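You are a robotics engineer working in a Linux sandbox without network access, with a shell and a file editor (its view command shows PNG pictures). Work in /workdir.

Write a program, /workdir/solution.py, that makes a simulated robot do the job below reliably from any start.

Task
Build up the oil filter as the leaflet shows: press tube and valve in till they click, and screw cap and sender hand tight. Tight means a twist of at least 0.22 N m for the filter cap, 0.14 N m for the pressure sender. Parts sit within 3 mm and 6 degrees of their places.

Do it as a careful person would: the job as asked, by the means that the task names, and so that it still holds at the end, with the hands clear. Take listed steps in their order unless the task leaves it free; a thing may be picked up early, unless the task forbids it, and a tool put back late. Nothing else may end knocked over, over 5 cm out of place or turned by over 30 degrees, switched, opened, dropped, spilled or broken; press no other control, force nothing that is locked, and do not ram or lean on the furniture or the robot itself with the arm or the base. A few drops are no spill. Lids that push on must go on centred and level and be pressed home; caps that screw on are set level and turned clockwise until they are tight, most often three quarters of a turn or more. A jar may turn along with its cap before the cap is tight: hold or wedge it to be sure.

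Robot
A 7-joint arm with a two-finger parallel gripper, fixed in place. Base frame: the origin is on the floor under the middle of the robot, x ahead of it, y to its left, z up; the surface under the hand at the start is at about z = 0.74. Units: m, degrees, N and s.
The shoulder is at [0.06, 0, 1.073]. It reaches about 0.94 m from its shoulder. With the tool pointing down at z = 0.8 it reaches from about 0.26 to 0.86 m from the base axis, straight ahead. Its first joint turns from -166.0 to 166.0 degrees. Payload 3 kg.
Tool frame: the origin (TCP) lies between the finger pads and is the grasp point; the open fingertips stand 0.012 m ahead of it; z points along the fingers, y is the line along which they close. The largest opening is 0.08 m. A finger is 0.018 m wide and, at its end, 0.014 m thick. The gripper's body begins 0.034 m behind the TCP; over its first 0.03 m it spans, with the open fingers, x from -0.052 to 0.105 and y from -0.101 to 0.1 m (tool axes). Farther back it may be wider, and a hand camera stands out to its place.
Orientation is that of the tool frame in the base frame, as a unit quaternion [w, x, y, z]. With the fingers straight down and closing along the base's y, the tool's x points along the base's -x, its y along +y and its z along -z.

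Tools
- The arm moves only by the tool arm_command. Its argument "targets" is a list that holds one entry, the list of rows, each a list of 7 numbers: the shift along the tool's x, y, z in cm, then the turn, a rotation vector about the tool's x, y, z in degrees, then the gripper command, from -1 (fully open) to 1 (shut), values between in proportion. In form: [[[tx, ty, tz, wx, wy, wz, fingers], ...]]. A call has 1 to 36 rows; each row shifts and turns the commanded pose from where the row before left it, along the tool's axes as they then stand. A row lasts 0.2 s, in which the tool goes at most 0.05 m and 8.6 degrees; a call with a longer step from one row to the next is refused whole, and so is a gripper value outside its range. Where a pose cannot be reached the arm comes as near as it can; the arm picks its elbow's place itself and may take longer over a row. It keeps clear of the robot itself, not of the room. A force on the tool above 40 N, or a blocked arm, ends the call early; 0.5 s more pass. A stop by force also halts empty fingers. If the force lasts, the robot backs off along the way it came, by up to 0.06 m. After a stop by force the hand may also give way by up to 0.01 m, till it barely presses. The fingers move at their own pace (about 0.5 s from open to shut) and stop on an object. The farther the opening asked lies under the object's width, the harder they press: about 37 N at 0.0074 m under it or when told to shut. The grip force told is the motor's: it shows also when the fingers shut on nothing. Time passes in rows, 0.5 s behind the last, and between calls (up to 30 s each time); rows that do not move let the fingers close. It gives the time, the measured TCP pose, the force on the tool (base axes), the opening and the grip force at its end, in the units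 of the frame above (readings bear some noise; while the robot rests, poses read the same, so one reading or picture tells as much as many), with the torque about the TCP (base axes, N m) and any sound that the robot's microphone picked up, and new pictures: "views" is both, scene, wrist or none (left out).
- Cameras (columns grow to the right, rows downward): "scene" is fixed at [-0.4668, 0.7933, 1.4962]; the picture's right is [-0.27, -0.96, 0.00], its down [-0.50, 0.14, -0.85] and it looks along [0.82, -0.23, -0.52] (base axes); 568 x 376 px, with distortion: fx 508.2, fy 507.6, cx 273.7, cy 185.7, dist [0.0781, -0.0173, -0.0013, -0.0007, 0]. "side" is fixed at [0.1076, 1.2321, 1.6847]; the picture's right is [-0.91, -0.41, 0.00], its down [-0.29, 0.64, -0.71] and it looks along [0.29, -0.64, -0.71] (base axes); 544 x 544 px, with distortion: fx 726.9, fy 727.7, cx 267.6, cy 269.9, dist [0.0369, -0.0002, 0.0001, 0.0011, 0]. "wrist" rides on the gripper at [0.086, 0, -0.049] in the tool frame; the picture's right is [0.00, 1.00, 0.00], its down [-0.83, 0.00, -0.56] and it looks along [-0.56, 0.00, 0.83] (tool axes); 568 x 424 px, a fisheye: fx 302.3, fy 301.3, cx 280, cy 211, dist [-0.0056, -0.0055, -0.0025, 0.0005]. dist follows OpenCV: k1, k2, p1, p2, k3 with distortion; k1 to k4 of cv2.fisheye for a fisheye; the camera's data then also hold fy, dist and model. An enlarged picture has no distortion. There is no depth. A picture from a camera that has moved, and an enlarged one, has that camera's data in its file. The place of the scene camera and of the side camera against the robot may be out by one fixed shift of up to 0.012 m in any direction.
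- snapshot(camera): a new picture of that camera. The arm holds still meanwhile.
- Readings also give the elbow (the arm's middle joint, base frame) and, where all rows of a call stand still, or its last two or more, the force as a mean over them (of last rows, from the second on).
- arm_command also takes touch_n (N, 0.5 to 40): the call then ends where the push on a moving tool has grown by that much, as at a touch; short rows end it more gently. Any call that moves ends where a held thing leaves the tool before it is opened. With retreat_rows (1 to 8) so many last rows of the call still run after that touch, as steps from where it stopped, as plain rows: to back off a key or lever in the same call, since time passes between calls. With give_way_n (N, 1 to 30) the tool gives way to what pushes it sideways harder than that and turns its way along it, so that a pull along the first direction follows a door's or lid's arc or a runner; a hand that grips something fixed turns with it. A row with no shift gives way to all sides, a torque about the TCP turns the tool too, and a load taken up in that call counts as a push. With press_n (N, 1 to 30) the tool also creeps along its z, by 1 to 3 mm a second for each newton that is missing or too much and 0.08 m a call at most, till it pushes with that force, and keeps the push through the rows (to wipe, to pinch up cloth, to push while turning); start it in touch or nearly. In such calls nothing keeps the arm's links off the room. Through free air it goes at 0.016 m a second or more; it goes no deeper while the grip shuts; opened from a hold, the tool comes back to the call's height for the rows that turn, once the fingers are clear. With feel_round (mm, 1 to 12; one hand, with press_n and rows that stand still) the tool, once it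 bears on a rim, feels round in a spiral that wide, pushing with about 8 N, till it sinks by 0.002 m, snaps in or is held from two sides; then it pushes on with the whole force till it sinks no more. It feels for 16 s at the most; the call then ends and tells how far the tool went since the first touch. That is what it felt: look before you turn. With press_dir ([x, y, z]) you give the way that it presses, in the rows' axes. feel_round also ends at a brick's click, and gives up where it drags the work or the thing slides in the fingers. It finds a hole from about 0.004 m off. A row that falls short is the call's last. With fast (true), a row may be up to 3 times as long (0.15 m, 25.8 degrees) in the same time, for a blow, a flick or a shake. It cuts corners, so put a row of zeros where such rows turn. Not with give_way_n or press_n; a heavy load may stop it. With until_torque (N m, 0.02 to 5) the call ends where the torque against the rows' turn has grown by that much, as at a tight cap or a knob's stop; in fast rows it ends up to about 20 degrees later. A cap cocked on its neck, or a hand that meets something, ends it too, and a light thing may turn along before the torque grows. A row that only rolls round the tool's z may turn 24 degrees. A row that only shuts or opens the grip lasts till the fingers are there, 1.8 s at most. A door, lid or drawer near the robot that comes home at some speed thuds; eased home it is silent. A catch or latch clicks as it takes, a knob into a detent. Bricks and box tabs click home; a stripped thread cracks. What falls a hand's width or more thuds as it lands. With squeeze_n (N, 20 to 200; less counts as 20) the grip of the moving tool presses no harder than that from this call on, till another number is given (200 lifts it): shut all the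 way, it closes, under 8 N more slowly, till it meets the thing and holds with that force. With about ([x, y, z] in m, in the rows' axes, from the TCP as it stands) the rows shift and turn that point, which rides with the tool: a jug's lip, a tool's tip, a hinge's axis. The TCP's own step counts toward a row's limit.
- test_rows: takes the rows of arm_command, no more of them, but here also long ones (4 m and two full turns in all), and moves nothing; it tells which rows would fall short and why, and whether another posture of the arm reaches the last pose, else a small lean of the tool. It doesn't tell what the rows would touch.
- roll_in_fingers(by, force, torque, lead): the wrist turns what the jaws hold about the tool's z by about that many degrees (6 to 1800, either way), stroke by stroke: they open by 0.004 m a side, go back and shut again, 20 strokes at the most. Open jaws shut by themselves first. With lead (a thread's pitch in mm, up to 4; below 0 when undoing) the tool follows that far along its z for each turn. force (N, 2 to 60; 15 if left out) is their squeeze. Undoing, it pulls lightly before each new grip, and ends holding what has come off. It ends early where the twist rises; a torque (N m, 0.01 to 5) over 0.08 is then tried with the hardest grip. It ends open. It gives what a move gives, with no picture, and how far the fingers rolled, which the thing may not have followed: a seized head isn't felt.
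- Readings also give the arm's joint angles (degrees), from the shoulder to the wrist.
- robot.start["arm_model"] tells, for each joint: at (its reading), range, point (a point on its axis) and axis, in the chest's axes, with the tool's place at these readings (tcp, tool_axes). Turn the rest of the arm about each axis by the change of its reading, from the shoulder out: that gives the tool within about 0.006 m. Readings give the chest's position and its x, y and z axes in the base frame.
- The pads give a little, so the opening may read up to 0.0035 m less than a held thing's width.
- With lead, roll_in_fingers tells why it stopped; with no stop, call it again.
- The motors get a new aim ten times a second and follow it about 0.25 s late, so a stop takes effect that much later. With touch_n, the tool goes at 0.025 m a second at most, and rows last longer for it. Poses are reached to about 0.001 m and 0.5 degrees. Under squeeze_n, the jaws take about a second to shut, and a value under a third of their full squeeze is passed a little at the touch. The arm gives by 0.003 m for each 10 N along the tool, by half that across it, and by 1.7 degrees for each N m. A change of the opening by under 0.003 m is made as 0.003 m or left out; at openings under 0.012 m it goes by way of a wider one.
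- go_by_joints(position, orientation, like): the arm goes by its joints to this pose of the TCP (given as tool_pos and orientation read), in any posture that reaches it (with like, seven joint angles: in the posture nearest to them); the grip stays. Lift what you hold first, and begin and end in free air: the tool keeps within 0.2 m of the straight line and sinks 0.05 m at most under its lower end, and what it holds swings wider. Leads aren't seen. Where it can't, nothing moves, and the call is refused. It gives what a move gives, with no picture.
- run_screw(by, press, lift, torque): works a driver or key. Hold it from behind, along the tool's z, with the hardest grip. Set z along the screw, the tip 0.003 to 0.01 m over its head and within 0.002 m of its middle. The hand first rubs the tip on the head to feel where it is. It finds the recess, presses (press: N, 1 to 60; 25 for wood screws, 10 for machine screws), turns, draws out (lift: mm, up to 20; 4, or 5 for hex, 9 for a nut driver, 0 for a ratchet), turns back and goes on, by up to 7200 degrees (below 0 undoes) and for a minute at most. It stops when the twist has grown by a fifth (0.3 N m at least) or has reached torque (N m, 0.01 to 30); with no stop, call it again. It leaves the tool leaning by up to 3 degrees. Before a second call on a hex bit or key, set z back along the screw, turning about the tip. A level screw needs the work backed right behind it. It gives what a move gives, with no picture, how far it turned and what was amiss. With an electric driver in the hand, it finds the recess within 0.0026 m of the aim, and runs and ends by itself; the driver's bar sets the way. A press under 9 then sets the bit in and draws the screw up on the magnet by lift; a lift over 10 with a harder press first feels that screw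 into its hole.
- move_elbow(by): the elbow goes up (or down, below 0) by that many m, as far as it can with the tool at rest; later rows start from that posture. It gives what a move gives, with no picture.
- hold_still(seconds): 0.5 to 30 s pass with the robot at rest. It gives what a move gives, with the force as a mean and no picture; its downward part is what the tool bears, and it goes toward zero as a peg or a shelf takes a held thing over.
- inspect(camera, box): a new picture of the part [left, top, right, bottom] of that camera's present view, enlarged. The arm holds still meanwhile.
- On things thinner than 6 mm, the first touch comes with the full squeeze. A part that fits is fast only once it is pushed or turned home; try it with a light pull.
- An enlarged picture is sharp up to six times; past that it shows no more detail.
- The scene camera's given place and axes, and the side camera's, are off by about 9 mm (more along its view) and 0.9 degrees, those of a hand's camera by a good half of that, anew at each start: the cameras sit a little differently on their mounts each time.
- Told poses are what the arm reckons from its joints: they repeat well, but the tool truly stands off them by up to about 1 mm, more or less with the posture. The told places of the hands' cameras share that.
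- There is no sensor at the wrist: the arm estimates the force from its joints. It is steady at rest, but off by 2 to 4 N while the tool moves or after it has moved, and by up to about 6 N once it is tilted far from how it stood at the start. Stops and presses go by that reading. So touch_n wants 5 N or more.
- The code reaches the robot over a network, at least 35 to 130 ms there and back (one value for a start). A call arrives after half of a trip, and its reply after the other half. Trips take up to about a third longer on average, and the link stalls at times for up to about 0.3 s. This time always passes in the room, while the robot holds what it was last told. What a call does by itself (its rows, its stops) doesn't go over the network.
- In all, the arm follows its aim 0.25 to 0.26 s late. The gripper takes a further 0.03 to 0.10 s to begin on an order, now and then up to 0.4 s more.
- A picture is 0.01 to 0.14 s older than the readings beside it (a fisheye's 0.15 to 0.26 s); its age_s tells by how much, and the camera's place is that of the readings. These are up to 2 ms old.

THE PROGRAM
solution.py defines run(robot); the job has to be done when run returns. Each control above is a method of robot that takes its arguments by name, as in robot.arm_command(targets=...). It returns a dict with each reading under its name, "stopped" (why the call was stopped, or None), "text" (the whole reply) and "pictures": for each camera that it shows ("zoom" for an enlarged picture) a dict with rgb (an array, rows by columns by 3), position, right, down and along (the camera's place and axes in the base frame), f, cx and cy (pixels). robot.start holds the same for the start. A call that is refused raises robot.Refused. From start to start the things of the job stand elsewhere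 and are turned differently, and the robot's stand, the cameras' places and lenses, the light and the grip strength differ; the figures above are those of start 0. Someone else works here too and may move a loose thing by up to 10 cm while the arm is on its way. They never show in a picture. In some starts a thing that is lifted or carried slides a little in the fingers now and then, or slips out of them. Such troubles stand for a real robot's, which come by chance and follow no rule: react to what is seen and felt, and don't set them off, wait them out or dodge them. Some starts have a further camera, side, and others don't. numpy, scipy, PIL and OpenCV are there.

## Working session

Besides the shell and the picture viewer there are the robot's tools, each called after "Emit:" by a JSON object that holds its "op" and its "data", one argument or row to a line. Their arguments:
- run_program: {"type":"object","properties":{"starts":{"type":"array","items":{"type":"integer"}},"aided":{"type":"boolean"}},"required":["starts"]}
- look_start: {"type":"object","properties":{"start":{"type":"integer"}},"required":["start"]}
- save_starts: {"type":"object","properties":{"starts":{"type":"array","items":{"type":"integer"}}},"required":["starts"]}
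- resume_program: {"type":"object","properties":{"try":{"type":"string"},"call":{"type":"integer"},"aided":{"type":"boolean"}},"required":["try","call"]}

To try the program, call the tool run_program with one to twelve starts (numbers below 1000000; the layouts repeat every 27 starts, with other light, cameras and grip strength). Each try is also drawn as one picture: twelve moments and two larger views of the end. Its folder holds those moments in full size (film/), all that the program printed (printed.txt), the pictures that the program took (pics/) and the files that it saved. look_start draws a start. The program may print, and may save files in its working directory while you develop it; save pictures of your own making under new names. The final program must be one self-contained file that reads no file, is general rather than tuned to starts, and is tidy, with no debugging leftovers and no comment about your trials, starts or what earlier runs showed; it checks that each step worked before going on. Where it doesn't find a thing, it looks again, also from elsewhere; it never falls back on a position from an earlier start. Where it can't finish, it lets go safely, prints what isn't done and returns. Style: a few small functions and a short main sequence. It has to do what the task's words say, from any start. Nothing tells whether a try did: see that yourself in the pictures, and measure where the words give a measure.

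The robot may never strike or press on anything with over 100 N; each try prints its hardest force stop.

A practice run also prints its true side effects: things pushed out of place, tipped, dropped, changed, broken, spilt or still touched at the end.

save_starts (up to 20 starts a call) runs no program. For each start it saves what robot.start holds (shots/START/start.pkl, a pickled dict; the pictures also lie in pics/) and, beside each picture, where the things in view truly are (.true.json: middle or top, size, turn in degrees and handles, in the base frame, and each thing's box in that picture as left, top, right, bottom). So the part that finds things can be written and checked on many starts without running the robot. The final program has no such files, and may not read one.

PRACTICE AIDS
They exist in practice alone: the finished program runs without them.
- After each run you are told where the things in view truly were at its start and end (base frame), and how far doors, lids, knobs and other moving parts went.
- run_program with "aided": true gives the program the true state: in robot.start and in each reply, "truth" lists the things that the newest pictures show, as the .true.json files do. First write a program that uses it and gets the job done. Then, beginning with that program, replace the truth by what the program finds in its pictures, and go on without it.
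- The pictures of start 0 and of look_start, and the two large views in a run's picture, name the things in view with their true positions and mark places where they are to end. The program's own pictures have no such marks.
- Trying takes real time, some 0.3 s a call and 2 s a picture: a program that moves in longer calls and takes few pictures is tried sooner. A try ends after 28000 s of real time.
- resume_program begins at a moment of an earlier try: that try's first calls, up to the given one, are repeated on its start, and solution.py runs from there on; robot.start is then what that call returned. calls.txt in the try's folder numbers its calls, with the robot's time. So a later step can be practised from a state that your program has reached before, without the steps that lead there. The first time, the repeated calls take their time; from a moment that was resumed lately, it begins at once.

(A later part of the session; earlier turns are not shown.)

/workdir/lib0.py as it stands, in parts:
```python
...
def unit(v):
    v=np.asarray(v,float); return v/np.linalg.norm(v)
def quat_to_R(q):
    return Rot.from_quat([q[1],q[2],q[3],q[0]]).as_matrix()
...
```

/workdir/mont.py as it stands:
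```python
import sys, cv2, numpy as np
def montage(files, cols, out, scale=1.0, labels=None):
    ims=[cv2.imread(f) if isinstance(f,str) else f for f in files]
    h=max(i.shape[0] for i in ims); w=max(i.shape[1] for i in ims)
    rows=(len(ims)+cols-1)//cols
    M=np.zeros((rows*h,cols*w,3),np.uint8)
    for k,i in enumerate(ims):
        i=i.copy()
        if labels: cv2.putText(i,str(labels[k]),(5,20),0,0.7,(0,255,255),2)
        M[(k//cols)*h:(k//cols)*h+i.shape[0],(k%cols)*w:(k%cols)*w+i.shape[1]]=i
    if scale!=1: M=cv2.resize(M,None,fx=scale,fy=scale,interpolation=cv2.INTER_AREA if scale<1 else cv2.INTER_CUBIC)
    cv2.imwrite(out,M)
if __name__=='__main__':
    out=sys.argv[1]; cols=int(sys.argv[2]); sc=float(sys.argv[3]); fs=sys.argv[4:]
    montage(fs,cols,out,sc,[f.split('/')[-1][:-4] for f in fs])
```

Emit:
{"op": "run_program", "data": {
  "starts": [0],
  "aided": true
}}

```text
start 0: the program ran to its end; ended at 67 s after 81 calls; force stops 0; side effects: none; picture: runs/005_start0/film.png
truly, at the start (base frame, m): filter element middle [0.585, 0.54, 0.771], turned 90.0 degrees; sealing ring middle [0.565, 0.363, 0.766], turned -43.0 degrees; centre tube middle [0.615, 0.452, 0.783], turned -43.0 degrees; bypass valve middle [0.365, 0.392, 0.751], turned -59.0 degrees; filter cap middle [0.366, 0.674, 0.773], turned -95.0 degrees; pressure sender middle [0.635, 0.239, 0.751], turned -2.0 degrees; slim relay middle [0.159, 0.716, 0.763], turned -45.0 degrees; cube relay middle [0.122, 0.753, 0.763], turned -45.0 degrees; cube relay middle [0.199, 0.756, 0.763], turned -45.0 degrees
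truly, at the end (base frame, m): filter element middle [0.585, 0.54, 0.771], turned 90.0 degrees; sealing ring middle [0.565, 0.363, 0.766], turned -43.0 degrees; centre tube middle [0.615, 0.452, 0.783], turned -43.0 degrees; bypass valve middle [0.365, 0.392, 0.751], turned -59.0 degrees; filter cap middle [0.366, 0.674, 0.773], turned -95.0 degrees; pressure sender middle [0.635, 0.239, 0.751], turned -2.0 degrees; parts board middle [0.592, 0.392, 0.752], turned -43.0 degrees; slim relay middle [0.159, 0.716, 0.763], turned -45.0 degrees; cube relay middle [0.199, 0.756, 0.763], turned -45.0 degrees; fuse puller middle [0.238, 0.795, 0.765], turned -45.0 degrees; relay carrier middle [0.18, 0.774, 0.748], turned -45.0 degrees; cube relay middle [0.122, 0.753, 0.763], turned -45.0 degrees; leaflet middle [0.685, 0.706, 0.873], turned -45.0 degrees; slim relay middle [0.162, 0.793, 0.763], turned -45.0 degrees
45 90 None [50.1, 67.9, -3.8, 29.1, 5.4, 116.9, 3.6]
45 56 None [52.4, 15.8, -1.9, 120.1, 0.9, 44.0, 5.0]
115 56 None [38.8, 20.9, 7.0, 112.6, -3.7, 47.0, -67.4]
115 75 None [52.7, 27.6, 1.8, 99.0, -19.2, 64.1, -50.1]
165 70 None [42.1, 22.5, 9.6, 110.5, -23.7, 44.3, -98.0]
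-25 56 None [-12.3, 83.9, 93.6, 107.2, -85.4, 88.8, -208.9]
-25 75 None [-12.2, 83.8, 93.6, 107.3, -85.3, 88.7, -208.9]
-75 70 None [-18.2, 82.4, 90.7, 107.1, -78.5, 74.9, -196.7]
45 35 None [-18.4, 98.7, 100.4, 111.3, -93.6, 91.1, -208.7]
45 56 None [-18.4, 98.6, 100.4, 111.4, -93.5, 91.1, -208.5]
t: 64.5
tool_pos: [0.3504, 0.4497, 0.9802]
orientation: [0.0, 0.38, 0.925, 0.001]
force: [0.2, -0.1, 0.4]
mean force: [0.19, -0.04, 0.44]
wrist_torque: [-0.03, -0.01, -0.08]
width: 0.0799
grasp_force: 0.1
joint angles: [-18.2, 18.8, 77.6, 126.7, -23.7, 51.5, 118.7]
elbow: [0.1979, 0.0391, 1.3659]
joints allow a turn about the tool's z of: [10.0, -350.0]
chest position: [-0.0002, 0.0001, 1.0729]
chest axes: [[1.0, 0.0, 0.0], [0.0, 1.0, 0.0], [0.0, 0.0, 1.0]]
t: 66.0
tool_pos: [0.3504, 0.4497, 0.9802]
orientation: [0.0, 0.38, 0.925, 0.001]
force: [0.2, -0.2, 0.5]
mean force: [0.2, -0.08, 0.41]
wrist_torque: [-0.02, -0.01, -0.08]
width: 0.04
grasp_force: 0.0
joint angles: [-18.2, 18.8, 77.6, 126.7, -23.7, 51.5, 118.7]
elbow: [0.1979, 0.0391, 1.3659]
joints allow a turn about the tool's z of: [10.0, -350.0]
chest position: [-0.0002, 0.0001, 1.0729]
chest axes: [[1.0, 0.0, 0.0], [0.0, 1.0, 0.0], [0.0, 0.0, 1.0]]
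t: 67.4
tool_pos: [0.3504, 0.4497, 0.9802]
orientation: [0.0, 0.38, 0.925, 0.001]
force: [0.3, -0.1, 0.4]
mean force: [0.2, -0.1, 0.39]
wrist_torque: [-0.03, 0.0, -0.08]
width: 0.0
grasp_force: 28.1
joint angles: [-18.2, 18.8, 77.6, 126.7, -23.7, 51.5, 118.6]
elbow: [0.1979, 0.0391, 1.3659]
joints allow a turn about the tool's z of: [10.0, -350.0]
chest position: [-0.0002, 0.0001, 1.0729]
chest axes: [[1.0, 0.0, 0.0], [0.0, 1.0, 0.0], [0.0, 0.0, 1.0]]
```

```bash
cd /workdir; ls runs/005_start0; python3 -c "
from mont import *
import pickle
D=pickle.load(open('runs/005_start0/geo.pkl','rb'))
H=[d for d in D if d['tag']=='hand']
print(len(H),[d['cam']['rgb'].shape for d in H])
montage([d['cam']['rgb'][...,::-1] for d in H[:12]],4,'v/a.png',0.85,list(range(12)))
montage([d['cam']['rgb'][...,::-1] for d in D if d['tag']=='fing'],3,'v/b.png',1)
"
```

```text
calls.txt
film
film.png
geo.pkl
pics
printed.txt
solution.py
16 [(377, 568, 3), (544, 544, 3), (377, 568, 3), (544, 544, 3), (377, 568, 3), (544, 544, 3), (377, 568, 3), (544, 544, 3), (377, 568, 3), (544, 544, 3), (377, 568, 3), (544, 544, 3), (377, 568, 3), (544, 544, 3), (377, 568, 3), (544, 544, 3)]
```

View /workdir/v/a.png

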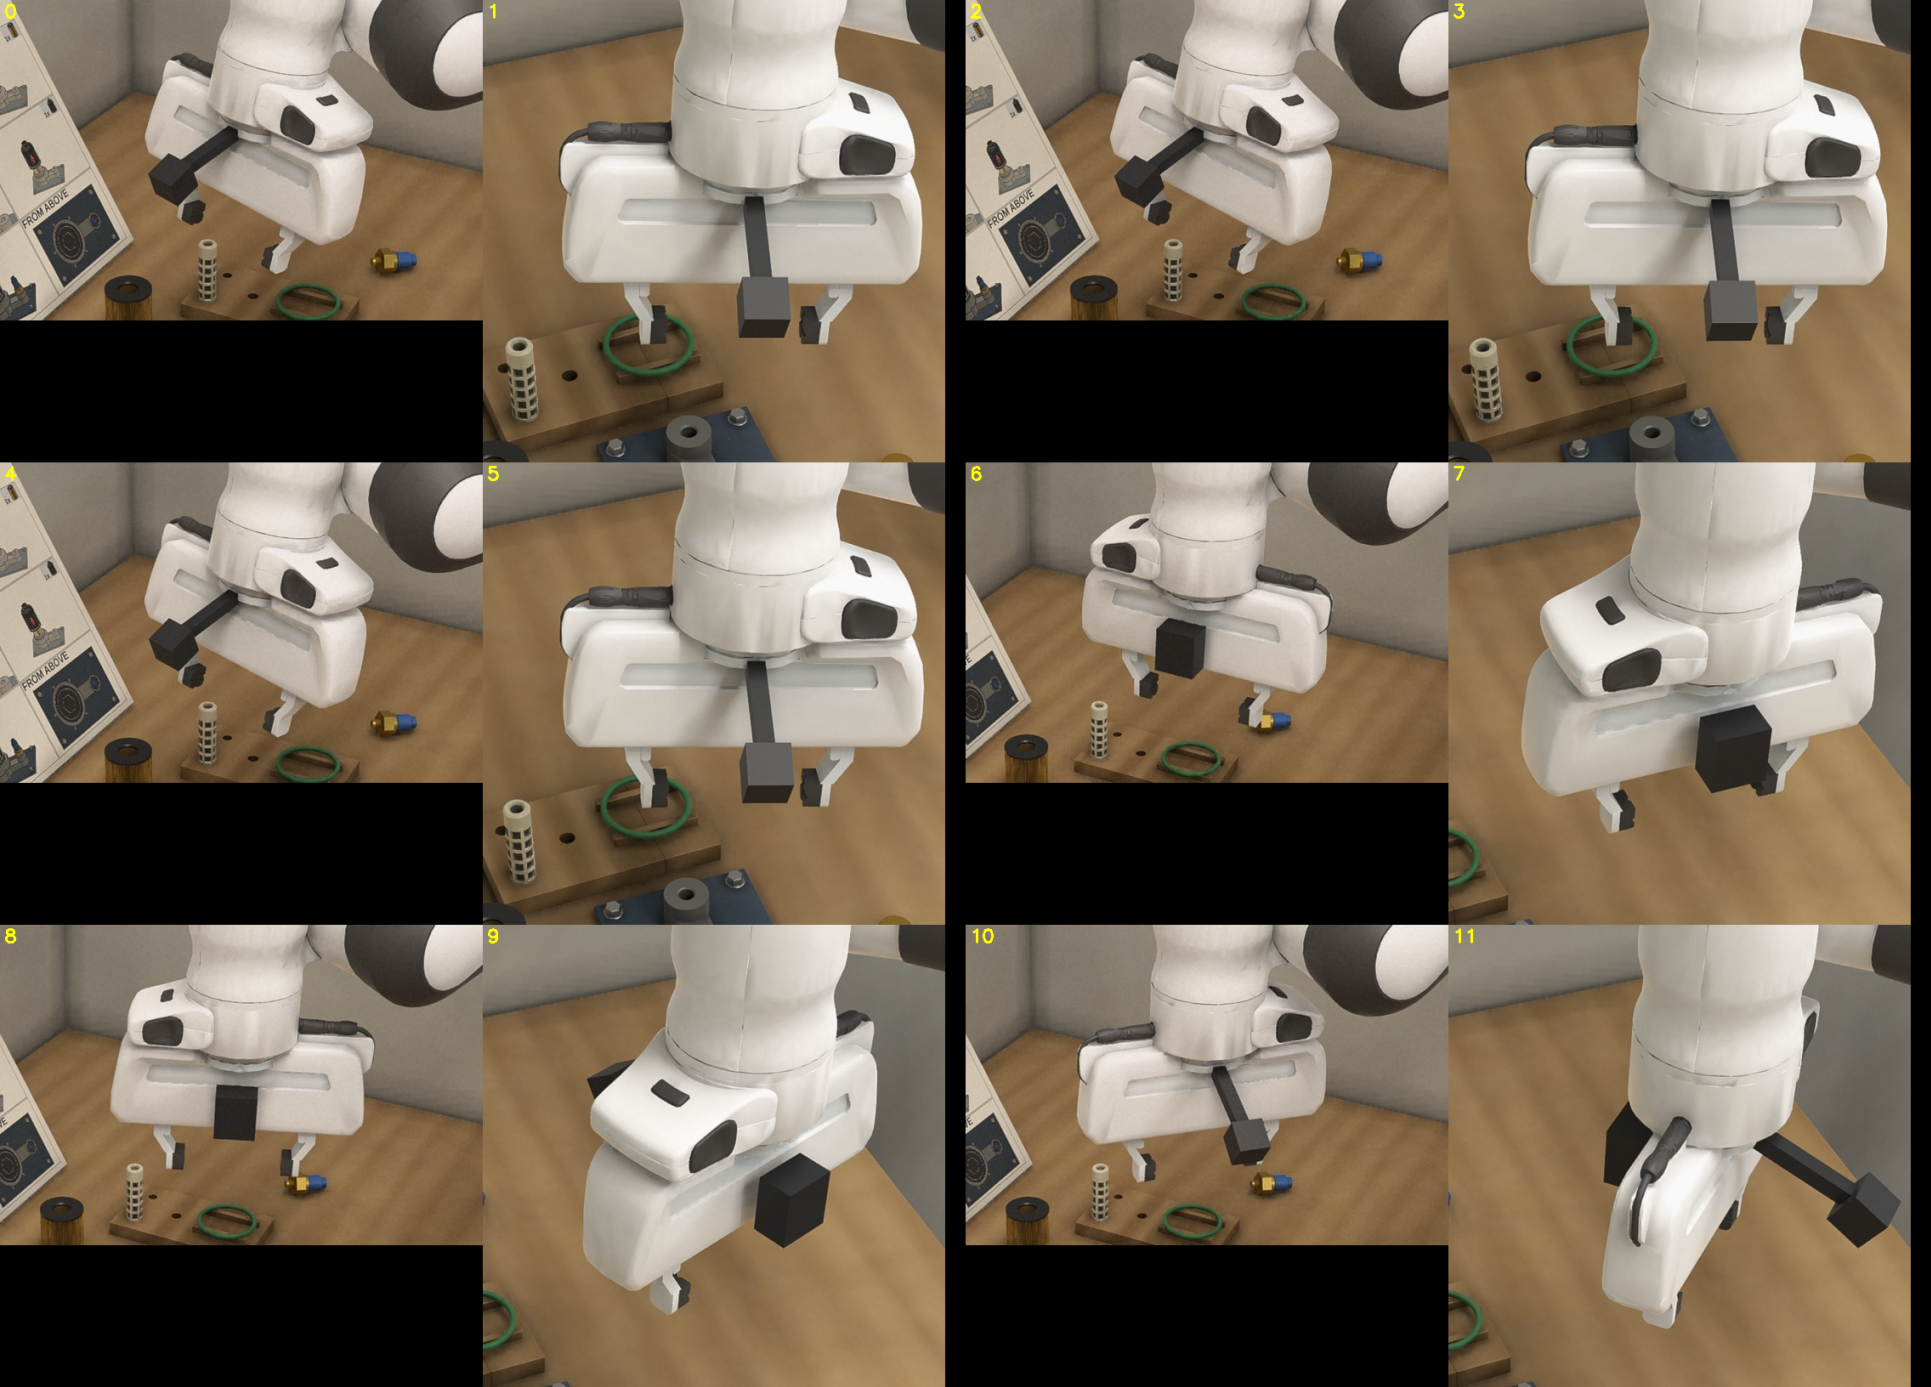

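View /workdir/v/b.png

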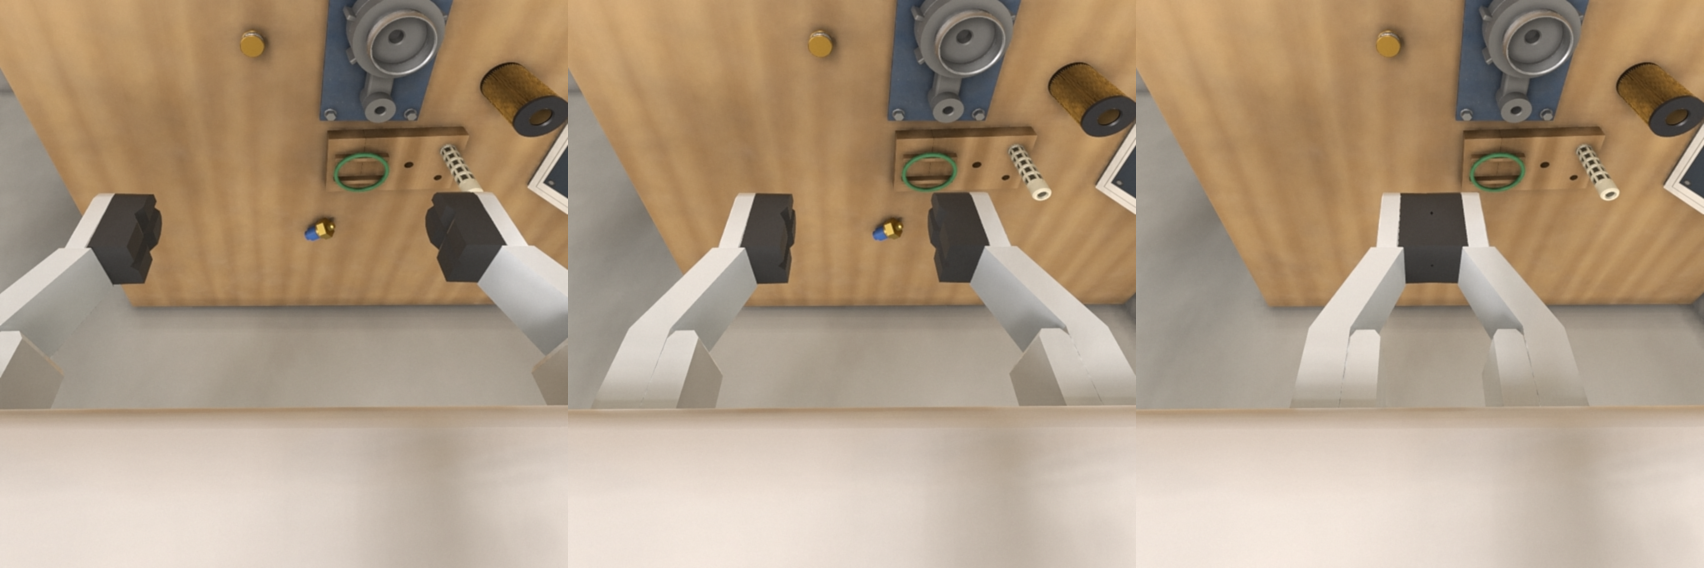

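```bash
cd /workdir; cat > k1.py <<'E'
from lib0 import *
import pickle
np.set_printoptions(precision=4,suppress=True,linewidth=150)
for s in range(0,27,2):
    d=pickle.load(open(f'shots/{s}/start.pkl','rb'))
    c=d['pictures']['wrist']; m=d['arm_model']; R=np.array(m['tool_axes']).T; R=quat_to_R(d['orientation'])
    print(s,R.T@(c['position']-d['tool_pos']),R.T@c['along'],R.T@c['right'],c['f'],c['fy'],c['cx'],c['cy'],c['dist'],m['range'][5:], m['point'][0])
d=pickle.load(open(f'shots/0/start.pkl','rb')); m=d['arm_model']
def fk(q):
    R=np.eye(3); t=np.zeros(3)
    for a,p,dq in zip(m['axis'],m['point'],np.radians(np.array(q)-m['at'])):
        Ri=Rot.from_rotvec(unit(a)*dq).as_matrix(); t=t+R@(p-Ri@p); R=R@Ri
    return t+R@m['tcp']+d['chest position'],R@np.array(m['tool_axes']).T
D=pickle.load(open('runs/005_start0/geo.pkl','rb'))
for e in D[:16]:
    p,R=fk(e['j']); Rt=quat_to_R(e['q']); c=e['cam']
    print(e['tag'],(p-e['p'])*1000,np.degrees(Rot.from_matrix(R.T@Rt).as_rotvec()),Rt.T@(c['position']-e['p']),c['f'],c['cx'],c['cy'],c['rgb'].shape)
E
python3 k1.py; python3 -c "
from mont import *
import pickle
D=pickle.load(open('runs/005_start0/geo.pkl','rb'))
H=[d for d in D if d['tag'] in('housing','board')]
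montage([d['cam']['rgb'][...,::-1] for d in H],5,'v/a.png',0.6,list(range(14)))
"
```

```text
0 [ 0.0852 -0.0011 -0.0488] [-0.5605 -0.0004  0.8282] [0.001  1.     0.0012] 302.3 301.3 280.0 211.0 [-0.0056 -0.0055 -0.0025  0.0005] [[-33.0, 179.0], [-209.0, 119.0]] [0.06, 0.0, 0.0]
2 [ 0.0861  0.0013 -0.049 ] [-0.5621  0.0004  0.8271] [0.0008 1.     0.    ] 302.3 301.3 280.0 211.0 [-0.0056 -0.0055 -0.0025  0.0005] [[-33.0, 179.0], [-209.0, 119.0]] [0.06, 0.0, 0.0]
4 [ 0.085  -0.0009 -0.049 ] [-0.5625  0.0002  0.8268] [-0.0004  1.     -0.0004] 302.3 301.3 280.0 211.0 [-0.0056 -0.0055 -0.0025  0.0005] [[-33.0, 179.0], [-209.0, 119.0]] [0.06, 0.0, 0.0]
6 [ 0.0865  0.0012 -0.049 ] [-0.5616  0.0001  0.8274] [0.001  1.     0.0006] 302.3 301.3 280.0 211.0 [-0.0056 -0.0055 -0.0025  0.0005] [[-33.0, 179.0], [-209.0, 119.0]] [0.06, 0.0, 0.0]
8 [ 0.0855  0.0013 -0.0489] [-0.5625  0.0001  0.8268] [-0.0018  1.     -0.0014] 302.3 301.3 280.0 211.0 [-0.0056 -0.0055 -0.0025  0.0005] [[-33.0, 179.0], [-209.0, 119.0]] [0.06, 0.0, 0.0]
10 [ 0.0865 -0.0008 -0.0493] [-0.5625 -0.0003  0.8268] [-0.0009  1.     -0.0003] 302.3 301.3 280.0 211.0 [-0.0056 -0.0055 -0.0025  0.0005] [[-33.0, 179.0], [-209.0, 119.0]] [0.06, 0.0, 0.0]
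12 [ 0.0853  0.0006 -0.0489] [-0.5619  0.0021  0.8271] [ 0.0011  1.     -0.0017] 302.3 301.3 280.0 211.0 [-0.0056 -0.0055 -0.0025  0.0005] [[-33.0, 179.0], [-209.0, 119.0]] [0.06, 0.0, 0.0]
14 [ 0.0852  0.0007 -0.0489] [-0.5607  0.0006  0.828 ] [ 0.0001  1.     -0.0007] 302.3 301.3 280.0 211.0 [-0.0056 -0.0055 -0.0025  0.0005] [[-33.0, 179.0], [-209.0, 119.0]] [0.06, 0.0, 0.0]
16 [ 0.0872  0.0005 -0.0491] [-0.561   0.0012  0.8278] [ 0.0005  1.     -0.0012] 302.3 301.3 280.0 211.0 [-0.0056 -0.0055 -0.0025  0.0005] [[-33.0, 179.0], [-209.0, 119.0]] [0.06, 0.0, 0.0]
18 [ 0.0846  0.0003 -0.049 ] [-0.5606  0.0004  0.8281] [ 0.0005  1.     -0.0002] 302.3 301.3 280.0 211.0 [-0.0056 -0.0055 -0.0025  0.0005] [[-33.0, 179.0], [-209.0, 119.0]] [0.06, 0.0, 0.0]
20 [ 0.0851  0.0002 -0.0491] [-0.5625 -0.0023  0.8268] [-0.0024  1.      0.0011] 302.3 301.3 280.0 211.0 [-0.0056 -0.0055 -0.0025  0.0005] [[-33.0, 179.0], [-209.0, 119.0]] [0.06, 0.0, 0.0]
22 [ 0.0855 -0.0012 -0.0491] [-0.5627 -0.0003  0.8266] [0.0012 1.     0.0012] 302.3 301.3 280.0 211.0 [-0.0056 -0.0055 -0.0025  0.0005] [[-33.0, 179.0], [-209.0, 119.0]] [0.06, 0.0, 0.0]
24 [ 0.0865 -0.0005 -0.0491] [-0.5616 -0.0006  0.8274] [-0.0007  1.      0.0003] 302.3 301.3 280.0 211.0 [-0.0056 -0.0055 -0.0025  0.0005] [[-33.0, 179.0], [-209.0, 119.0]] [0.06, 0.0, 0.0]
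26 [ 0.0848  0.0008 -0.049 ] [-0.5613 -0.0005  0.8277] [-0.0007  1.      0.0001] 302.3 301.3 280.0 211.0 [-0.0056 -0.0055 -0.0025  0.0005] [[-33.0, 179.0], [-209.0, 119.0]] [0.06, 0.0, 0.0]
housing [-0.3827  0.4235 -0.3113] [-0.001  0.019 -0.006] [ 0.0863 -0.001  -0.0489] 623.5 279.9 279.8 (568, 568, 3)
housing [0.1156 0.0238 0.0543] [-0.0526 -0.0453 -0.1027] [ 0.0859 -0.001  -0.0491] 623.5 285.0 295.6 (568, 568, 3)
housing [-0.4883  0.8914  0.3261] [-0.1109  0.0004  0.0805] [ 0.0872 -0.0004 -0.049 ] 624.1 281.1 285.0 (568, 568, 3)
housing [-0.0459 -0.2702 -0.0275] [ 0.0812 -0.0116  0.0086] [ 0.0872 -0.0005 -0.0487] 628.8 278.5 290.5 (568, 568, 3)
housing [-0.8103 -0.0784  0.1682] [-0.0987 -0.0022  0.0458] [ 0.0871  0.0008 -0.0491] 620.8 286.5 289.1 (568, 568, 3)
housing [-1.2     0.4876  0.2757] [-0.0171  0.004   0.148 ] [ 0.0848  0.0004 -0.0491] 592.7 246.0 330.5 (568, 568, 3)
housing [-1.      0.4876  0.1757] [-0.0171  0.004   0.148 ] [ 0.0847  0.0006 -0.049 ] 594.9 244.6 330.7 (568, 568, 3)
housing [-0.7927  0.2125 -0.2272] [-0.0331  0.0519  0.0356] [ 0.0849  0.0004 -0.0489] 624.1 282.4 285.0 (568, 568, 3)
housing [ 0.2759 -0.1336  0.0676] [ 0.1181 -0.019  -0.0777] [ 0.0847 -0.     -0.0492] 593.0 277.2 333.9 (568, 568, 3)
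housing [-0.75    0.5589 -0.0299] [ 0.0166 -0.0797  0.0221] [ 0.0851 -0.     -0.0489] 592.7 274.7 333.9 (568, 568, 3)
board [-0.7149  0.224  -0.1657] [0.032  0.0585 0.0484] [ 0.0847  0.0001 -0.0495] 693.2 89.8 -34.9 (568, 568, 3)
board [-0.7149  0.224  -0.1657] [0.032  0.0585 0.0484] [ 0.0847  0.0001 -0.0495] 693.2 89.8 -34.9 (568, 568, 3)
board [-0.0786  0.0113 -0.3607] [-0.0103  0.0348 -0.0589] [ 0.0847  0.0003 -0.0493] 691.7 93.0 -37.0 (568, 568, 3)
board [-0.0786  0.0113 -0.3607] [-0.0103  0.0348 -0.0589] [ 0.0847  0.0003 -0.0493] 691.7 93.0 -37.0 (568, 568, 3)
hand [-0.5235  0.4385  0.2413] [ 0.0738 -0.0617  0.0424] [ 0.829  -0.5798 -0.4691] 1571.3 208.9 310.4 (377, 568, 3)
hand [-0.5235  0.4385  0.2413] [ 0.0738 -0.0617  0.0424] [ 0.9387  0.151  -0.5784] 2235.3 266.1 481.6 (544, 544, 3)
```

View /workdir/v/a.png

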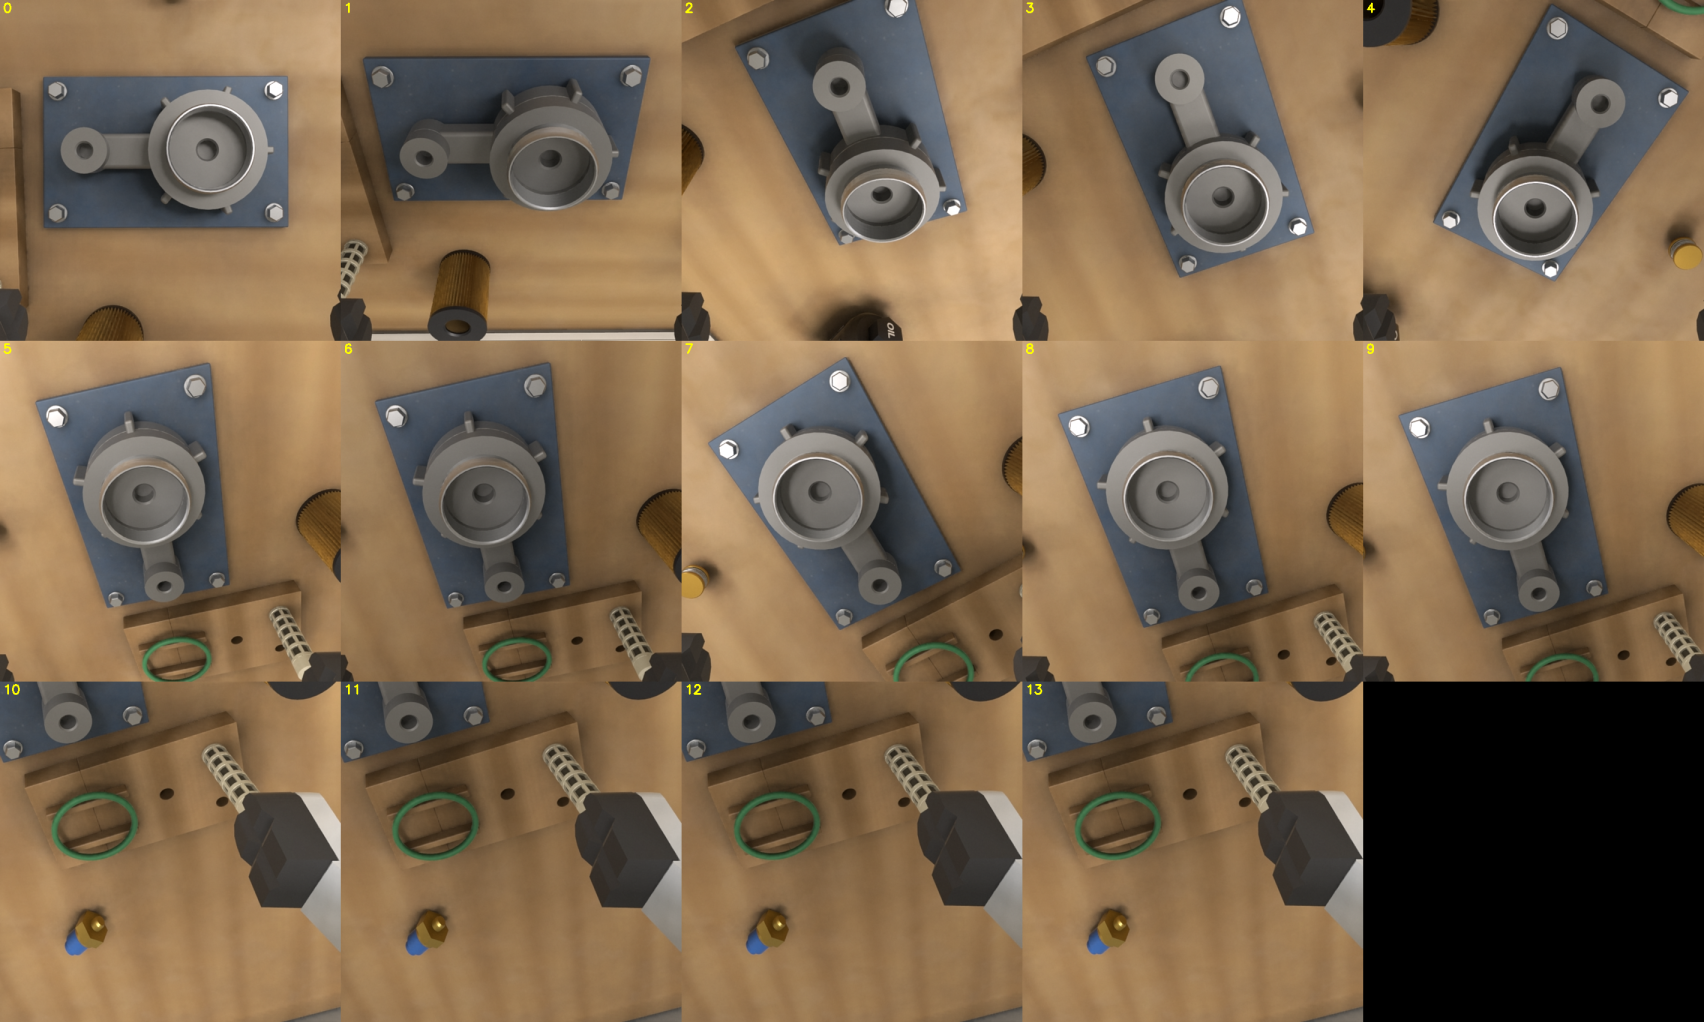

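```bash
mkdir -p /workdir/src; cd /workdir; cat > src/a_base.py <<'E'
import numpy as np
import cv2
from scipy import ndimage
from scipy.spatial.transform import Rotation

MM = 0.001
X, Y, Z = np.eye(3)


class Trouble(Exception):
    """A step did not work out."""


# ---------------------------------------------------------------- geometry

def unit(v):
    v = np.asarray(v, float)
    return v / np.linalg.norm(v, axis=-1, keepdims=True)


def turn(axis, degrees):
    return Rotation.from_rotvec(unit(axis) * np.radians(degrees)).as_matrix()


def heading(degrees):
    return np.array([np.cos(np.radians(degrees)), np.sin(np.radians(degrees)), 0.0])


def bearing(v):
    return float(np.degrees(np.arctan2(v[1], v[0])))


def angle_between(a, b):
    return float(np.degrees(np.arccos(np.clip(unit(a) @ unit(b), -1, 1))))


def frame(z, x):
    """The axes whose third is z and whose first is as near to x as can be."""
    z = unit(z)
    x = unit(x - z * (z @ x))
    return np.column_stack([x, np.cross(z, x), z])


class Pose:
    """A place p and axes R; pose @ pose chains them, pose @ points maps points."""

    def __init__(self, p=(0, 0, 0), R=np.eye(3)):
        self.p, self.R = np.array(p, float), np.array(R, float)

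    def __matmul__(self, other):
        if isinstance(other, Pose):
            return Pose(self.p + self.R @ other.p, self.R @ other.R)
        return np.asarray(other) @ self.R.T + self.p

    @property
    def inv(self):
        return Pose(-self.R.T @ self.p, self.R.T)

    @property
    def z(self):
        return self.R[:, 2]

    def shifted(self, by):
        return Pose(self.p + by, self.R)

    def nudged(self, step):
        """Shifted by step[:3] and turned about its own place by the rotation vector step[3:]."""
        return Pose(self.p + step[:3], Rotation.from_rotvec(step[3:]).as_matrix() @ self.R)

    def step_to(self, other):
        return np.r_[other.p - self.p, Rotation.from_matrix(other.R @ self.R.T).as_rotvec()]


def hand_axes(yaw, tilt=0.0):
    """Fingers down with the camera facing along yaw, then tipped forward by tilt."""
    return turn(Z, yaw) @ turn(Y, -tilt) @ np.diag([-1.0, 1.0, -1.0])


# ---------------------------------------------------------------- kinematics

class Kinematics:
    def __init__(self, start):
        model, chest = start["arm_model"], np.array(start["chest position"])
        self.zero = np.radians(model["at"])
        self.low, self.high = np.radians(model["range"]).T
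        self.points, self.axes = np.array(model["point"]) + chest, unit(model["axis"])
        tool_axes = Rotation.from_matrix(np.array(model["tool_axes"]).T).as_matrix()
        self.tool = Pose(np.array(model["tcp"]) + chest, tool_axes)
        self.shoulder = self.points[1]

    def chain(self, q):
        """The tool's pose, and a point and the axis of each joint."""
        turns = Rotation.from_rotvec(self.axes * (q - self.zero)[:, None]).as_matrix()
        link, points, axes = Pose(), [], []
        for point, axis, R in zip(self.points, self.axes, turns):
            points.append(link @ point)
            axes.append(link.R @ axis)
            link = link @ Pose(point - R @ point, R)
        return link @ self.tool, np.array(points), np.array(axes)

    def margin(self, q):
        """Degrees left to the nearest joint limit."""
        return float(np.degrees(np.minimum(q - self.low, self.high - q).min()))

    def solve(self, goal, q, ease=True):
        """Joint angles near q that reach the goal, or None; ease lets them drift off their limits."""
        weights = np.r_[1, 1, 1, 0.3, 0.3, 0.3]
        for i in range(60):
            tool, points, axes = self.chain(q)
            error = tool.step_to(goal) * weights
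            if np.linalg.norm(error) < 2e-4 and (i > 14 or not ease):
                return q
            J = np.vstack([np.cross(axes, tool.p - points).T, axes.T]) * weights[:, None]
            inverse = J.T @ np.linalg.inv(J @ J.T + 1e-4 * np.eye(6))
            step = inverse @ error
            if ease and i < 14:
                push = np.maximum(0, self.low + 0.6 - q) - np.maximum(0, q - self.high + 0.6)
                push[[2, 4]] -= q[[2, 4]] * [0.25, 0.05]
                step += push - inverse @ (J @ push)
            q = np.clip(q + step * min(1, 0.4 / np.abs(step).max()), self.low, self.high)
        return None

    def posture(self, goal):
        """An elbow-up posture for the goal, or None."""
        wrist = goal.p - 0.2 * goal.z - self.shoulder
        if np.linalg.norm(wrist) > 0.8:
            return None
        q = np.radians([bearing(wrist), 15, 0, 115, 0, 50, 0])
        tool = self.chain(q)[0]
        upright = Rotation.align_vectors([tool.z], [goal.z])[0].as_matrix()
        offset = tool.R.T @ upright @ goal.R[:, 0]
        middle = (self.low[6] + self.high[6]) / 2
        q[6] = (np.arctan2(offset[1], offset[0]) - middle + np.pi) % (2 * np.pi) - np.pi + middle
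        return self.solve(goal, np.clip(q, self.low, self.high))
E
cat > k2.py <<'E'
exec(open('src/a_base.py').read())
import pickle,time
np.set_printoptions(precision=1,suppress=True,linewidth=150)
d=pickle.load(open(f'shots/0/start.pkl','rb')); K=Kinematics(d)
t=time.time()
for r in (0.45,0.55,0.65,0.75,0.85):
  for tilt in (0,30,45,60,90):
    s=''
    for yaw in range(-180,180,15):
        q=K.posture(Pose([0.06+r*np.cos(0.8),r*np.sin(0.8),0.78 if tilt<60 else 0.83],hand_axes(45+yaw,tilt)))
        s+=' %3s'%('.' if q is None else '%d'%K.margin(q))
    print(r,'%2d'%tilt,s)
print('       ',' '.join('%3d'%y for y in range(-180,180,15)))
print(time.time()-t)
E
python3 k2.py
```

```text
0.45  0   28  29  24  18  23  28  28  28  28  28  28  28  28  28  28  28  28  28  28  28  28  28  28  28
0.45 30   31  26  21  16  15  21  26  27  23   .   8   0   .   .   7  33  32  33  35  38  42  45  43  36
0.45 45   31  27  22  18  10  17  22  15   .   .   0   .   .   .  27  30  32  35  39  45  50  47  42  36
0.45 60   31  26  22  17  13  11   0   0   .   .   .   .   .   6  21  24  29  35  42  49  51  48  42  36
0.45 90   32  27  23  18  15   0   0   0   .   .   .   .   .  13  21  27  35  42  47  50  47  42  37  34
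0.55  0   32  27  22  15  21  27  32  43  48  48  48  48  48  48  48  48  48  48  48  48  48  48  48  44
0.55 30   31  26  20  14  12  18  24  28  32  29  19  12   9  11  18  33  47  49  53  58  62  55  47  38
0.55 45   31  25  20  14   5  13  21  27  31   .   5   .   .   .   4  47  48  52  58  58  55  52  46  38
0.55 60   31  24  18  12   2   8  14  10   .   .   0   .   .   .  30  41  45  52  60  58  53  47  42  38
0.55 90    .   .   .   .   1   0   0   0   .   .   .   .   .   .  29  36  44  51  47  41  33  22   .   .
0.65  0   32  26  19  10  18  25  31  43  57  57  57  57  57  57  57  57  57  57  57  57  57  57  57  44
0.65 30   31  23  16   8   5  14  20  25  29  32  31  23  21  23  30  43  56  56  53  51  47  44  41  39
0.65 45    .   .   .   4   0   7  15  23  29  31  16   3   .   2  14  43  55  53  49  45  39  32  20   .
0.65 60    .   .   .   .   .   2   9  15  17   .   9   .   .   .   7  60  59  55  50  43  33   .   .   .
0.65 90    .   .   .   .   .   .   0   0   .   .   .   .   .   .  31  43  48  42  35  23   .   .   .   .
0.75  0   31  23  13   2  12  22  30  40  40  40  40  40  40  40  40  40  40  40  40  40  40  40  40  40
0.75 30    .   .   .   .   .   5  16  24  30  38  44  36  34  36  43  45  43  41  36  29   .   .   .   .
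0.75 45    .   .   .   .   .   .   8  16  24  31  28  16  12  16  27  42  42  38  31   .   .   .   .   .
0.75 60    .   .   .   .   .   .   3   9  16  23  20   2   .   1  18  47  46  40  30   .   .   .   .   .
0.75 90    .   .   .   .   .   .   .   .   .   .   .   .   .   .   .  39  35  27   .   .   .   .   .   .
0.85  0    .   .   .   .   .   .   .   .   .   .   .   .   .   .   .   .   .   .   .   .   .   .   .   .
0.85 30    .   .   .   .   .   .   .   .   .  21  26  28  28  28  26  22   .   .   .   .   .   .   .   .
0.85 45    .   .   .   .   .   .   .   .   .  24  27  26  27  26  27  25   .   .   .   .   .   .   .   .
0.85 60    .   .   .   .   .   .   .   .  15  16  21  18  11  17  26  31  24   .   .   .   .   .   .   .
0.85 90    .   .   .   .   .   .   .   .   .   .   .   .   .   .   .  24   .   .   .   .   .   .   .   .
        -180 -165 -150 -135 -120 -105 -90 -75 -60 -45 -30 -15   0  15  30  45  60  75  90 105 120 135 150 165
2.855571746826172
```

```bash
cd /workdir; cat > src/b_fit.py <<'E'


# ---------------------------------------------------------------- shapes

class Round:
    """A cone or cylinder about an upright axis; sizes in mm. rims names the edges worth seeking."""

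    def __init__(self, z0, z1, r0, r1=None, bore=0.0, at=(0, 0), rims="01sb"):
        self.z0, self.z1, self.r0, self.bore = z0 * MM, z1 * MM, r0 * MM, bore * MM
        self.r1 = self.r0 if r1 is None else r1 * MM
        self.at, self.rims = np.array([*at, 0]) * MM, rims

    def distance(self, P):
        """About how far the points lie outside (below 0: inside)."""
        r, z = np.hypot(P[..., 0] - self.at[0], P[..., 1] - self.at[1]), P[..., 2]
        side = r - np.interp(z, [self.z0, self.z1], [self.r0, self.r1])
        if self.bore:
            side = np.maximum(side, self.bore - r)
        return outside(side, np.maximum(self.z0 - z, z - self.z1))

    def edges(self, eye):
        circles = {"0": (self.r0, self.z0), "1": (self.r1, self.z1), "b": (self.bore, self.z1)}
        found = [circle(self.at + z * Z, r) for key, (r, z) in circles.items() if key in self.rims and r]
        to_eye = eye - self.at
        slope = (self.r1 - self.r0) / (self.z1 - self.z0)
        cosine = (self.r0 + slope * (to_eye[2] - self.z0)) / np.hypot(*to_eye[:2])
        if "s" in self.rims and abs(cosine) < 1:
            for sign in (-1, 1):
                out = heading(bearing(to_eye) + sign * np.degrees(np.arccos(cosine)))
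                found.append(line(self.at + self.z0 * Z + self.r0 * out, self.at + self.z1 * Z + self.r1 * out))
        return found


class Prism:
    """An upright prism on a convex outline that runs anticlockwise; sizes in mm."""

    def __init__(self, z0, z1, outline, rims="01s"):
        self.z0, self.z1, self.rims = z0 * MM, z1 * MM, rims
        self.corners = np.c_[np.array(outline) * MM, np.zeros(len(outline))]
        self.normals = unit(np.cross(np.roll(self.corners, -1, 0) - self.corners, Z))

    def distance(self, P):
        side = (P @ self.normals.T - (self.corners * self.normals).sum(1)).max(-1)
        return outside(side, np.maximum(self.z0 - P[..., 2], P[..., 2] - self.z1))

    def edges(self, eye):
        found = []
        for a, b in zip(self.corners, np.roll(self.corners, -1, 0)):
            ends = {"0": (a + self.z0 * Z, b + self.z0 * Z), "1": (a + self.z1 * Z, b + self.z1 * Z),
                    "s": (a + self.z0 * Z, a + self.z1 * Z)}
            found += [line(*ends[key]) for key in self.rims]
        return found


def outside(side, end):
    return np.hypot(np.maximum(side, 0), np.maximum(end, 0)) + np.minimum(np.maximum(side, end), 0)


def block(x0, x1, y0, y1, z0, z1, rims=""):
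    return Prism(z0, z1, [(x0, y0), (x1, y0), (x1, y1), (x0, y1)], rims)


def hexagon(z0, z1, across_flats, rims="01s"):
    return Prism(z0, z1, [heading(60 * k)[:2] * across_flats / np.sqrt(3) for k in range(6)], rims)


def circle(centre, radius):
    """Points round a level circle, and its directions there."""
    a = np.linspace(0, 2 * np.pi, int(np.clip(radius / MM * 4, 24, 90)), endpoint=False)
    out = np.c_[np.cos(a), np.sin(a), 0 * a]
    return centre + radius * out, np.cross(Z, out)


def line(a, b):
    count = int(np.clip(np.linalg.norm(b - a) / (1.5 * MM), 1, 40))
    share = (np.arange(count)[:, None] + 0.5) / count
    return a + share * (b - a), np.tile(unit(b - a), (count, 1))


def distance_to(shape, P):
    return np.min([piece.distance(P) for piece in shape], axis=0)


def hidden(shape, P, eye, reach=0.1):
    """Which points the shape hides from the eye (all in the shape's frame)."""
    steps = np.r_[0.8, 1.5, np.arange(2.5, reach / MM, 1.5)] * MM
    rays = P[:, None] + unit(eye - P)[:, None] * steps[:, None]
    return (distance_to(shape, rays) < -0.1 * MM).any(1)


# ---------------------------------------------------------------- pictures

CAMERA = Pose([0.086, 0, -0.049], frame(np.array([-0.5617, 0, 0.8273]), Y))


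class View:
    """A picture of the hand's camera with the pose and opening of the hand that took it."""

    def __init__(self, picture, tool_pos, width):
        self.lens, self.rgb, self.width = picture, picture["rgb"], width
        axes = np.column_stack([picture[key] for key in ("right", "down", "along")])
        self.tool = Pose(tool_pos, Rotation.from_matrix(axes).as_matrix() @ CAMERA.R.T)
        self.soft = cv2.GaussianBlur(np.log(self.rgb.astype(np.float32) + 25), (0, 0), 0.9)

    def pixels(self, P, mount):
        return lens_pixels(self.lens, (self.tool @ mount).inv @ P)

    def contrast(self, spots, normals, reach):
        """How sharply the colour changes at each pixel along the normals, from -reach to reach."""
        along = np.arange(-reach - 1, reach + 2)[None, :, None] * normals[:, None]
        total = 0
        for side in (-1.5, 0, 1.5):
            grid = (spots[:, None] + along + side * normals[:, None, ::-1] * [1, -1]).astype(np.float32)
            total = total + cv2.remap(self.soft, grid[..., 0], grid[..., 1], cv2.INTER_LINEAR,
                                      borderMode=cv2.BORDER_REPLICATE)
        return np.linalg.norm(total[:, 2:] - total[:, :-2], axis=2) / 6


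def lens_pixels(lens, P):
    """Where points, given in the camera's frame, show in its picture."""
    flat = P[..., :2] / np.maximum(P[..., 2:], 1e-3)
    if lens.get("model") == "fisheye":
        r = np.linalg.norm(P[..., :2], axis=-1, keepdims=True) + 1e-9
        angle = np.arctan2(r, P[..., 2:])
        flat = P[..., :2] / r * angle * np.polyval([*lens["dist"][::-1], 1], angle ** 2)
    return flat * [lens["f"], lens.get("fy", lens["f"])] + [lens["cx"], lens["cy"]]


def fingers(width):
    """The fingers as blocks in the tool's frame."""
    half = width / 2 / MM
    return [block(-10, 10, *sorted([side * (half + a), side * (half + b)]), z0, z1)
            for side in (-1, 1) for a, b, z0, z1 in ((-1, 15, -10, 13), (6, 28, -36, -8))]


def visible_edges(shape, pose, view, mount, others=()):
    """Points on the shape's edges that the view shows, and their directions, in the shape's frame."""
    eye = (view.tool @ mount).p
    found = [edge for piece in shape for edge in piece.edges(pose.inv @ eye)]
    P, T = (np.vstack(column) for column in zip(*found))
    spots = view.pixels(pose @ P, mount)
    keep = ((spots > 4) & (spots < np.array(view.rgb.shape[1::-1]) - 5)).all(1)
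    for blocker, place in ((shape, pose), (fingers(view.width), view.tool), *others):
        keep[keep] = ~hidden(blocker, place.inv @ (pose @ P[keep]), place.inv @ eye)
    return P[keep], T[keep]


def align(scene, views, size, spread, prior=None):
    """Moves a model's edges onto those of the pictures.

    scene(x) gives the shape, its pose and the camera's mount for `size` parameters x, which are 0
    at the first guess and of the order of 1 at the most. spread (m) is how far the edges may be off.
    Returns x and the share of the edges that were found.
    """
    x, score = np.zeros(size), 0.0
    for blur in np.geomspace(1, 0.08, 6):
        shape, pose, mount = scene(x)
        tracks = [Track(scene, x, view, spread * blur) for view in views]
        tracks = [track for track in tracks if len(track.slopes)]
        if not tracks:
            return x, 0.0
        step = np.zeros(size)
        for _ in range(6):
            A, b = np.eye(size) * 0.5, -0.5 * x
            for track in tracks:
                aim, weight = track.pull(step)
                A = A + track.slopes.T @ (track.slopes * weight[:, None])
                b = b + track.slopes.T @ (aim * weight)
            step = np.linalg.solve(A, b)
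        x = x + step
        score = np.concatenate([track.found(step) for track in tracks]).mean()
    return x, score


class Track:
    """The contrast across a model's edges in one view, and how the edges move with the parameters."""

    def __init__(self, scene, x, view, spread):
        shape, pose, mount = scene(x)
        P, T = visible_edges(shape, pose, view, mount)
        self.slopes = np.zeros((len(P), len(x)))
        if not len(P):
            return
        self.spots = view.pixels(pose @ P, mount)
        normals = unit(view.pixels(pose @ (P + 1e-4 * T), mount) - self.spots)[:, ::-1] * [1, -1]
        for k, dx in enumerate(np.eye(len(x)) * 1e-3):
            _, moved, remounted = scene(x + dx)
            self.slopes[:, k] = ((view.pixels(moved @ P, remounted) - self.spots) * normals).sum(1) * 1e3
        self.sigma = max(1.0, spread * view.lens["f"] / np.linalg.norm((view.tool @ mount).p - pose.p))
        reach = int(3 * self.sigma + 3)
        self.offsets = np.arange(-reach, reach + 1)
        contrast = view.contrast(self.spots, normals, reach)
        peaks = ndimage.maximum_filter1d(contrast, 5, axis=1)
        self.strength = (contrast / (peaks + 1e-6)) ** 6 * peaks ** 2 / (peaks ** 2 + 0.04 ** 2)

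    def pull(self, step):
        """Where each edge point is drawn to (pixels), and how firmly."""
        near = self.strength * np.exp(-0.5 * ((self.offsets - (self.slopes @ step)[:, None]) / self.sigma) ** 2)
        total = near.sum(1) + 1e-9
        return near @ self.offsets / total, total / (total + 0.5) / self.sigma ** 2

    def found(self, step):
        near = np.abs(self.offsets - (self.slopes @ step)[:, None]) < 1.6
        return (self.strength * near).max(1) > 0.3
E
cat > dev.py <<'E'
import pickle,glob,json,time
for f in ('a_base','b_fit'): exec(open(f'src/{f}.py').read())
from mont import montage
np.set_printoptions(precision=2,suppress=True,linewidth=170)
def draw(view,items,mount,scale=2):
    im=cv2.resize(view.rgb[...,::-1],None,fx=scale,fy=scale,interpolation=cv2.INTER_CUBIC)
    for shape,pose in items:
        P,T=visible_edges(shape,pose,view,mount)
        for u in view.pixels(pose@P,mount):
            cv2.circle(im,tuple(int(round(c*8)) for c in (u+0.5)*scale-0.5),8,(0,0,255),-1,cv2.LINE_AA,3)
    return im
E
cat > g1.py <<'E'
exec(open('dev.py').read())
D=pickle.load(open('runs/005_start0/geo.pkl','rb'))
V=[View(d['cam'],d['p'],d['w']) for d in D if d['tag']=='housing']
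V=[V[i] for i in (0,1,2,3,4,5,7,8)]
H=[block(-59,120,-55,55,0,6,'1'),Round(6,36,39,rims='1',bore=0),Round(36,50,27,bore=24.5,rims='1b'),Round(6,36,15.5,at=(82,0),bore=5,rims='1b'),Round(30,36.1,20,bore=7,rims='b')]
p0=Pose([0.463,0.49,0.74],turn(Z,-45))
def scene(x):
    return H,p0.nudged(np.r_[x[:3]*0.01,0,0,x[3]*0.1]),CAMERA.nudged(np.r_[x[4:7]*0.005,x[7:10]*0.01])
t=time.time(); x,s=align(scene,V,10,0.005); print(x,s,time.time()-t)
sh,po,mo=scene(x)
montage([draw(v,[(sh,po)],mo,1.5) for v in (V[0],V[1],V[2],V[6])],2,'v/a.png')
E
python3 g1.py
```

```text
[-0.53 -0.38 -0.75 -0.12  0.04 -0.15 -1.7  -2.79  1.63  3.97] 0.2536470588235294 1.4229788780212402
```

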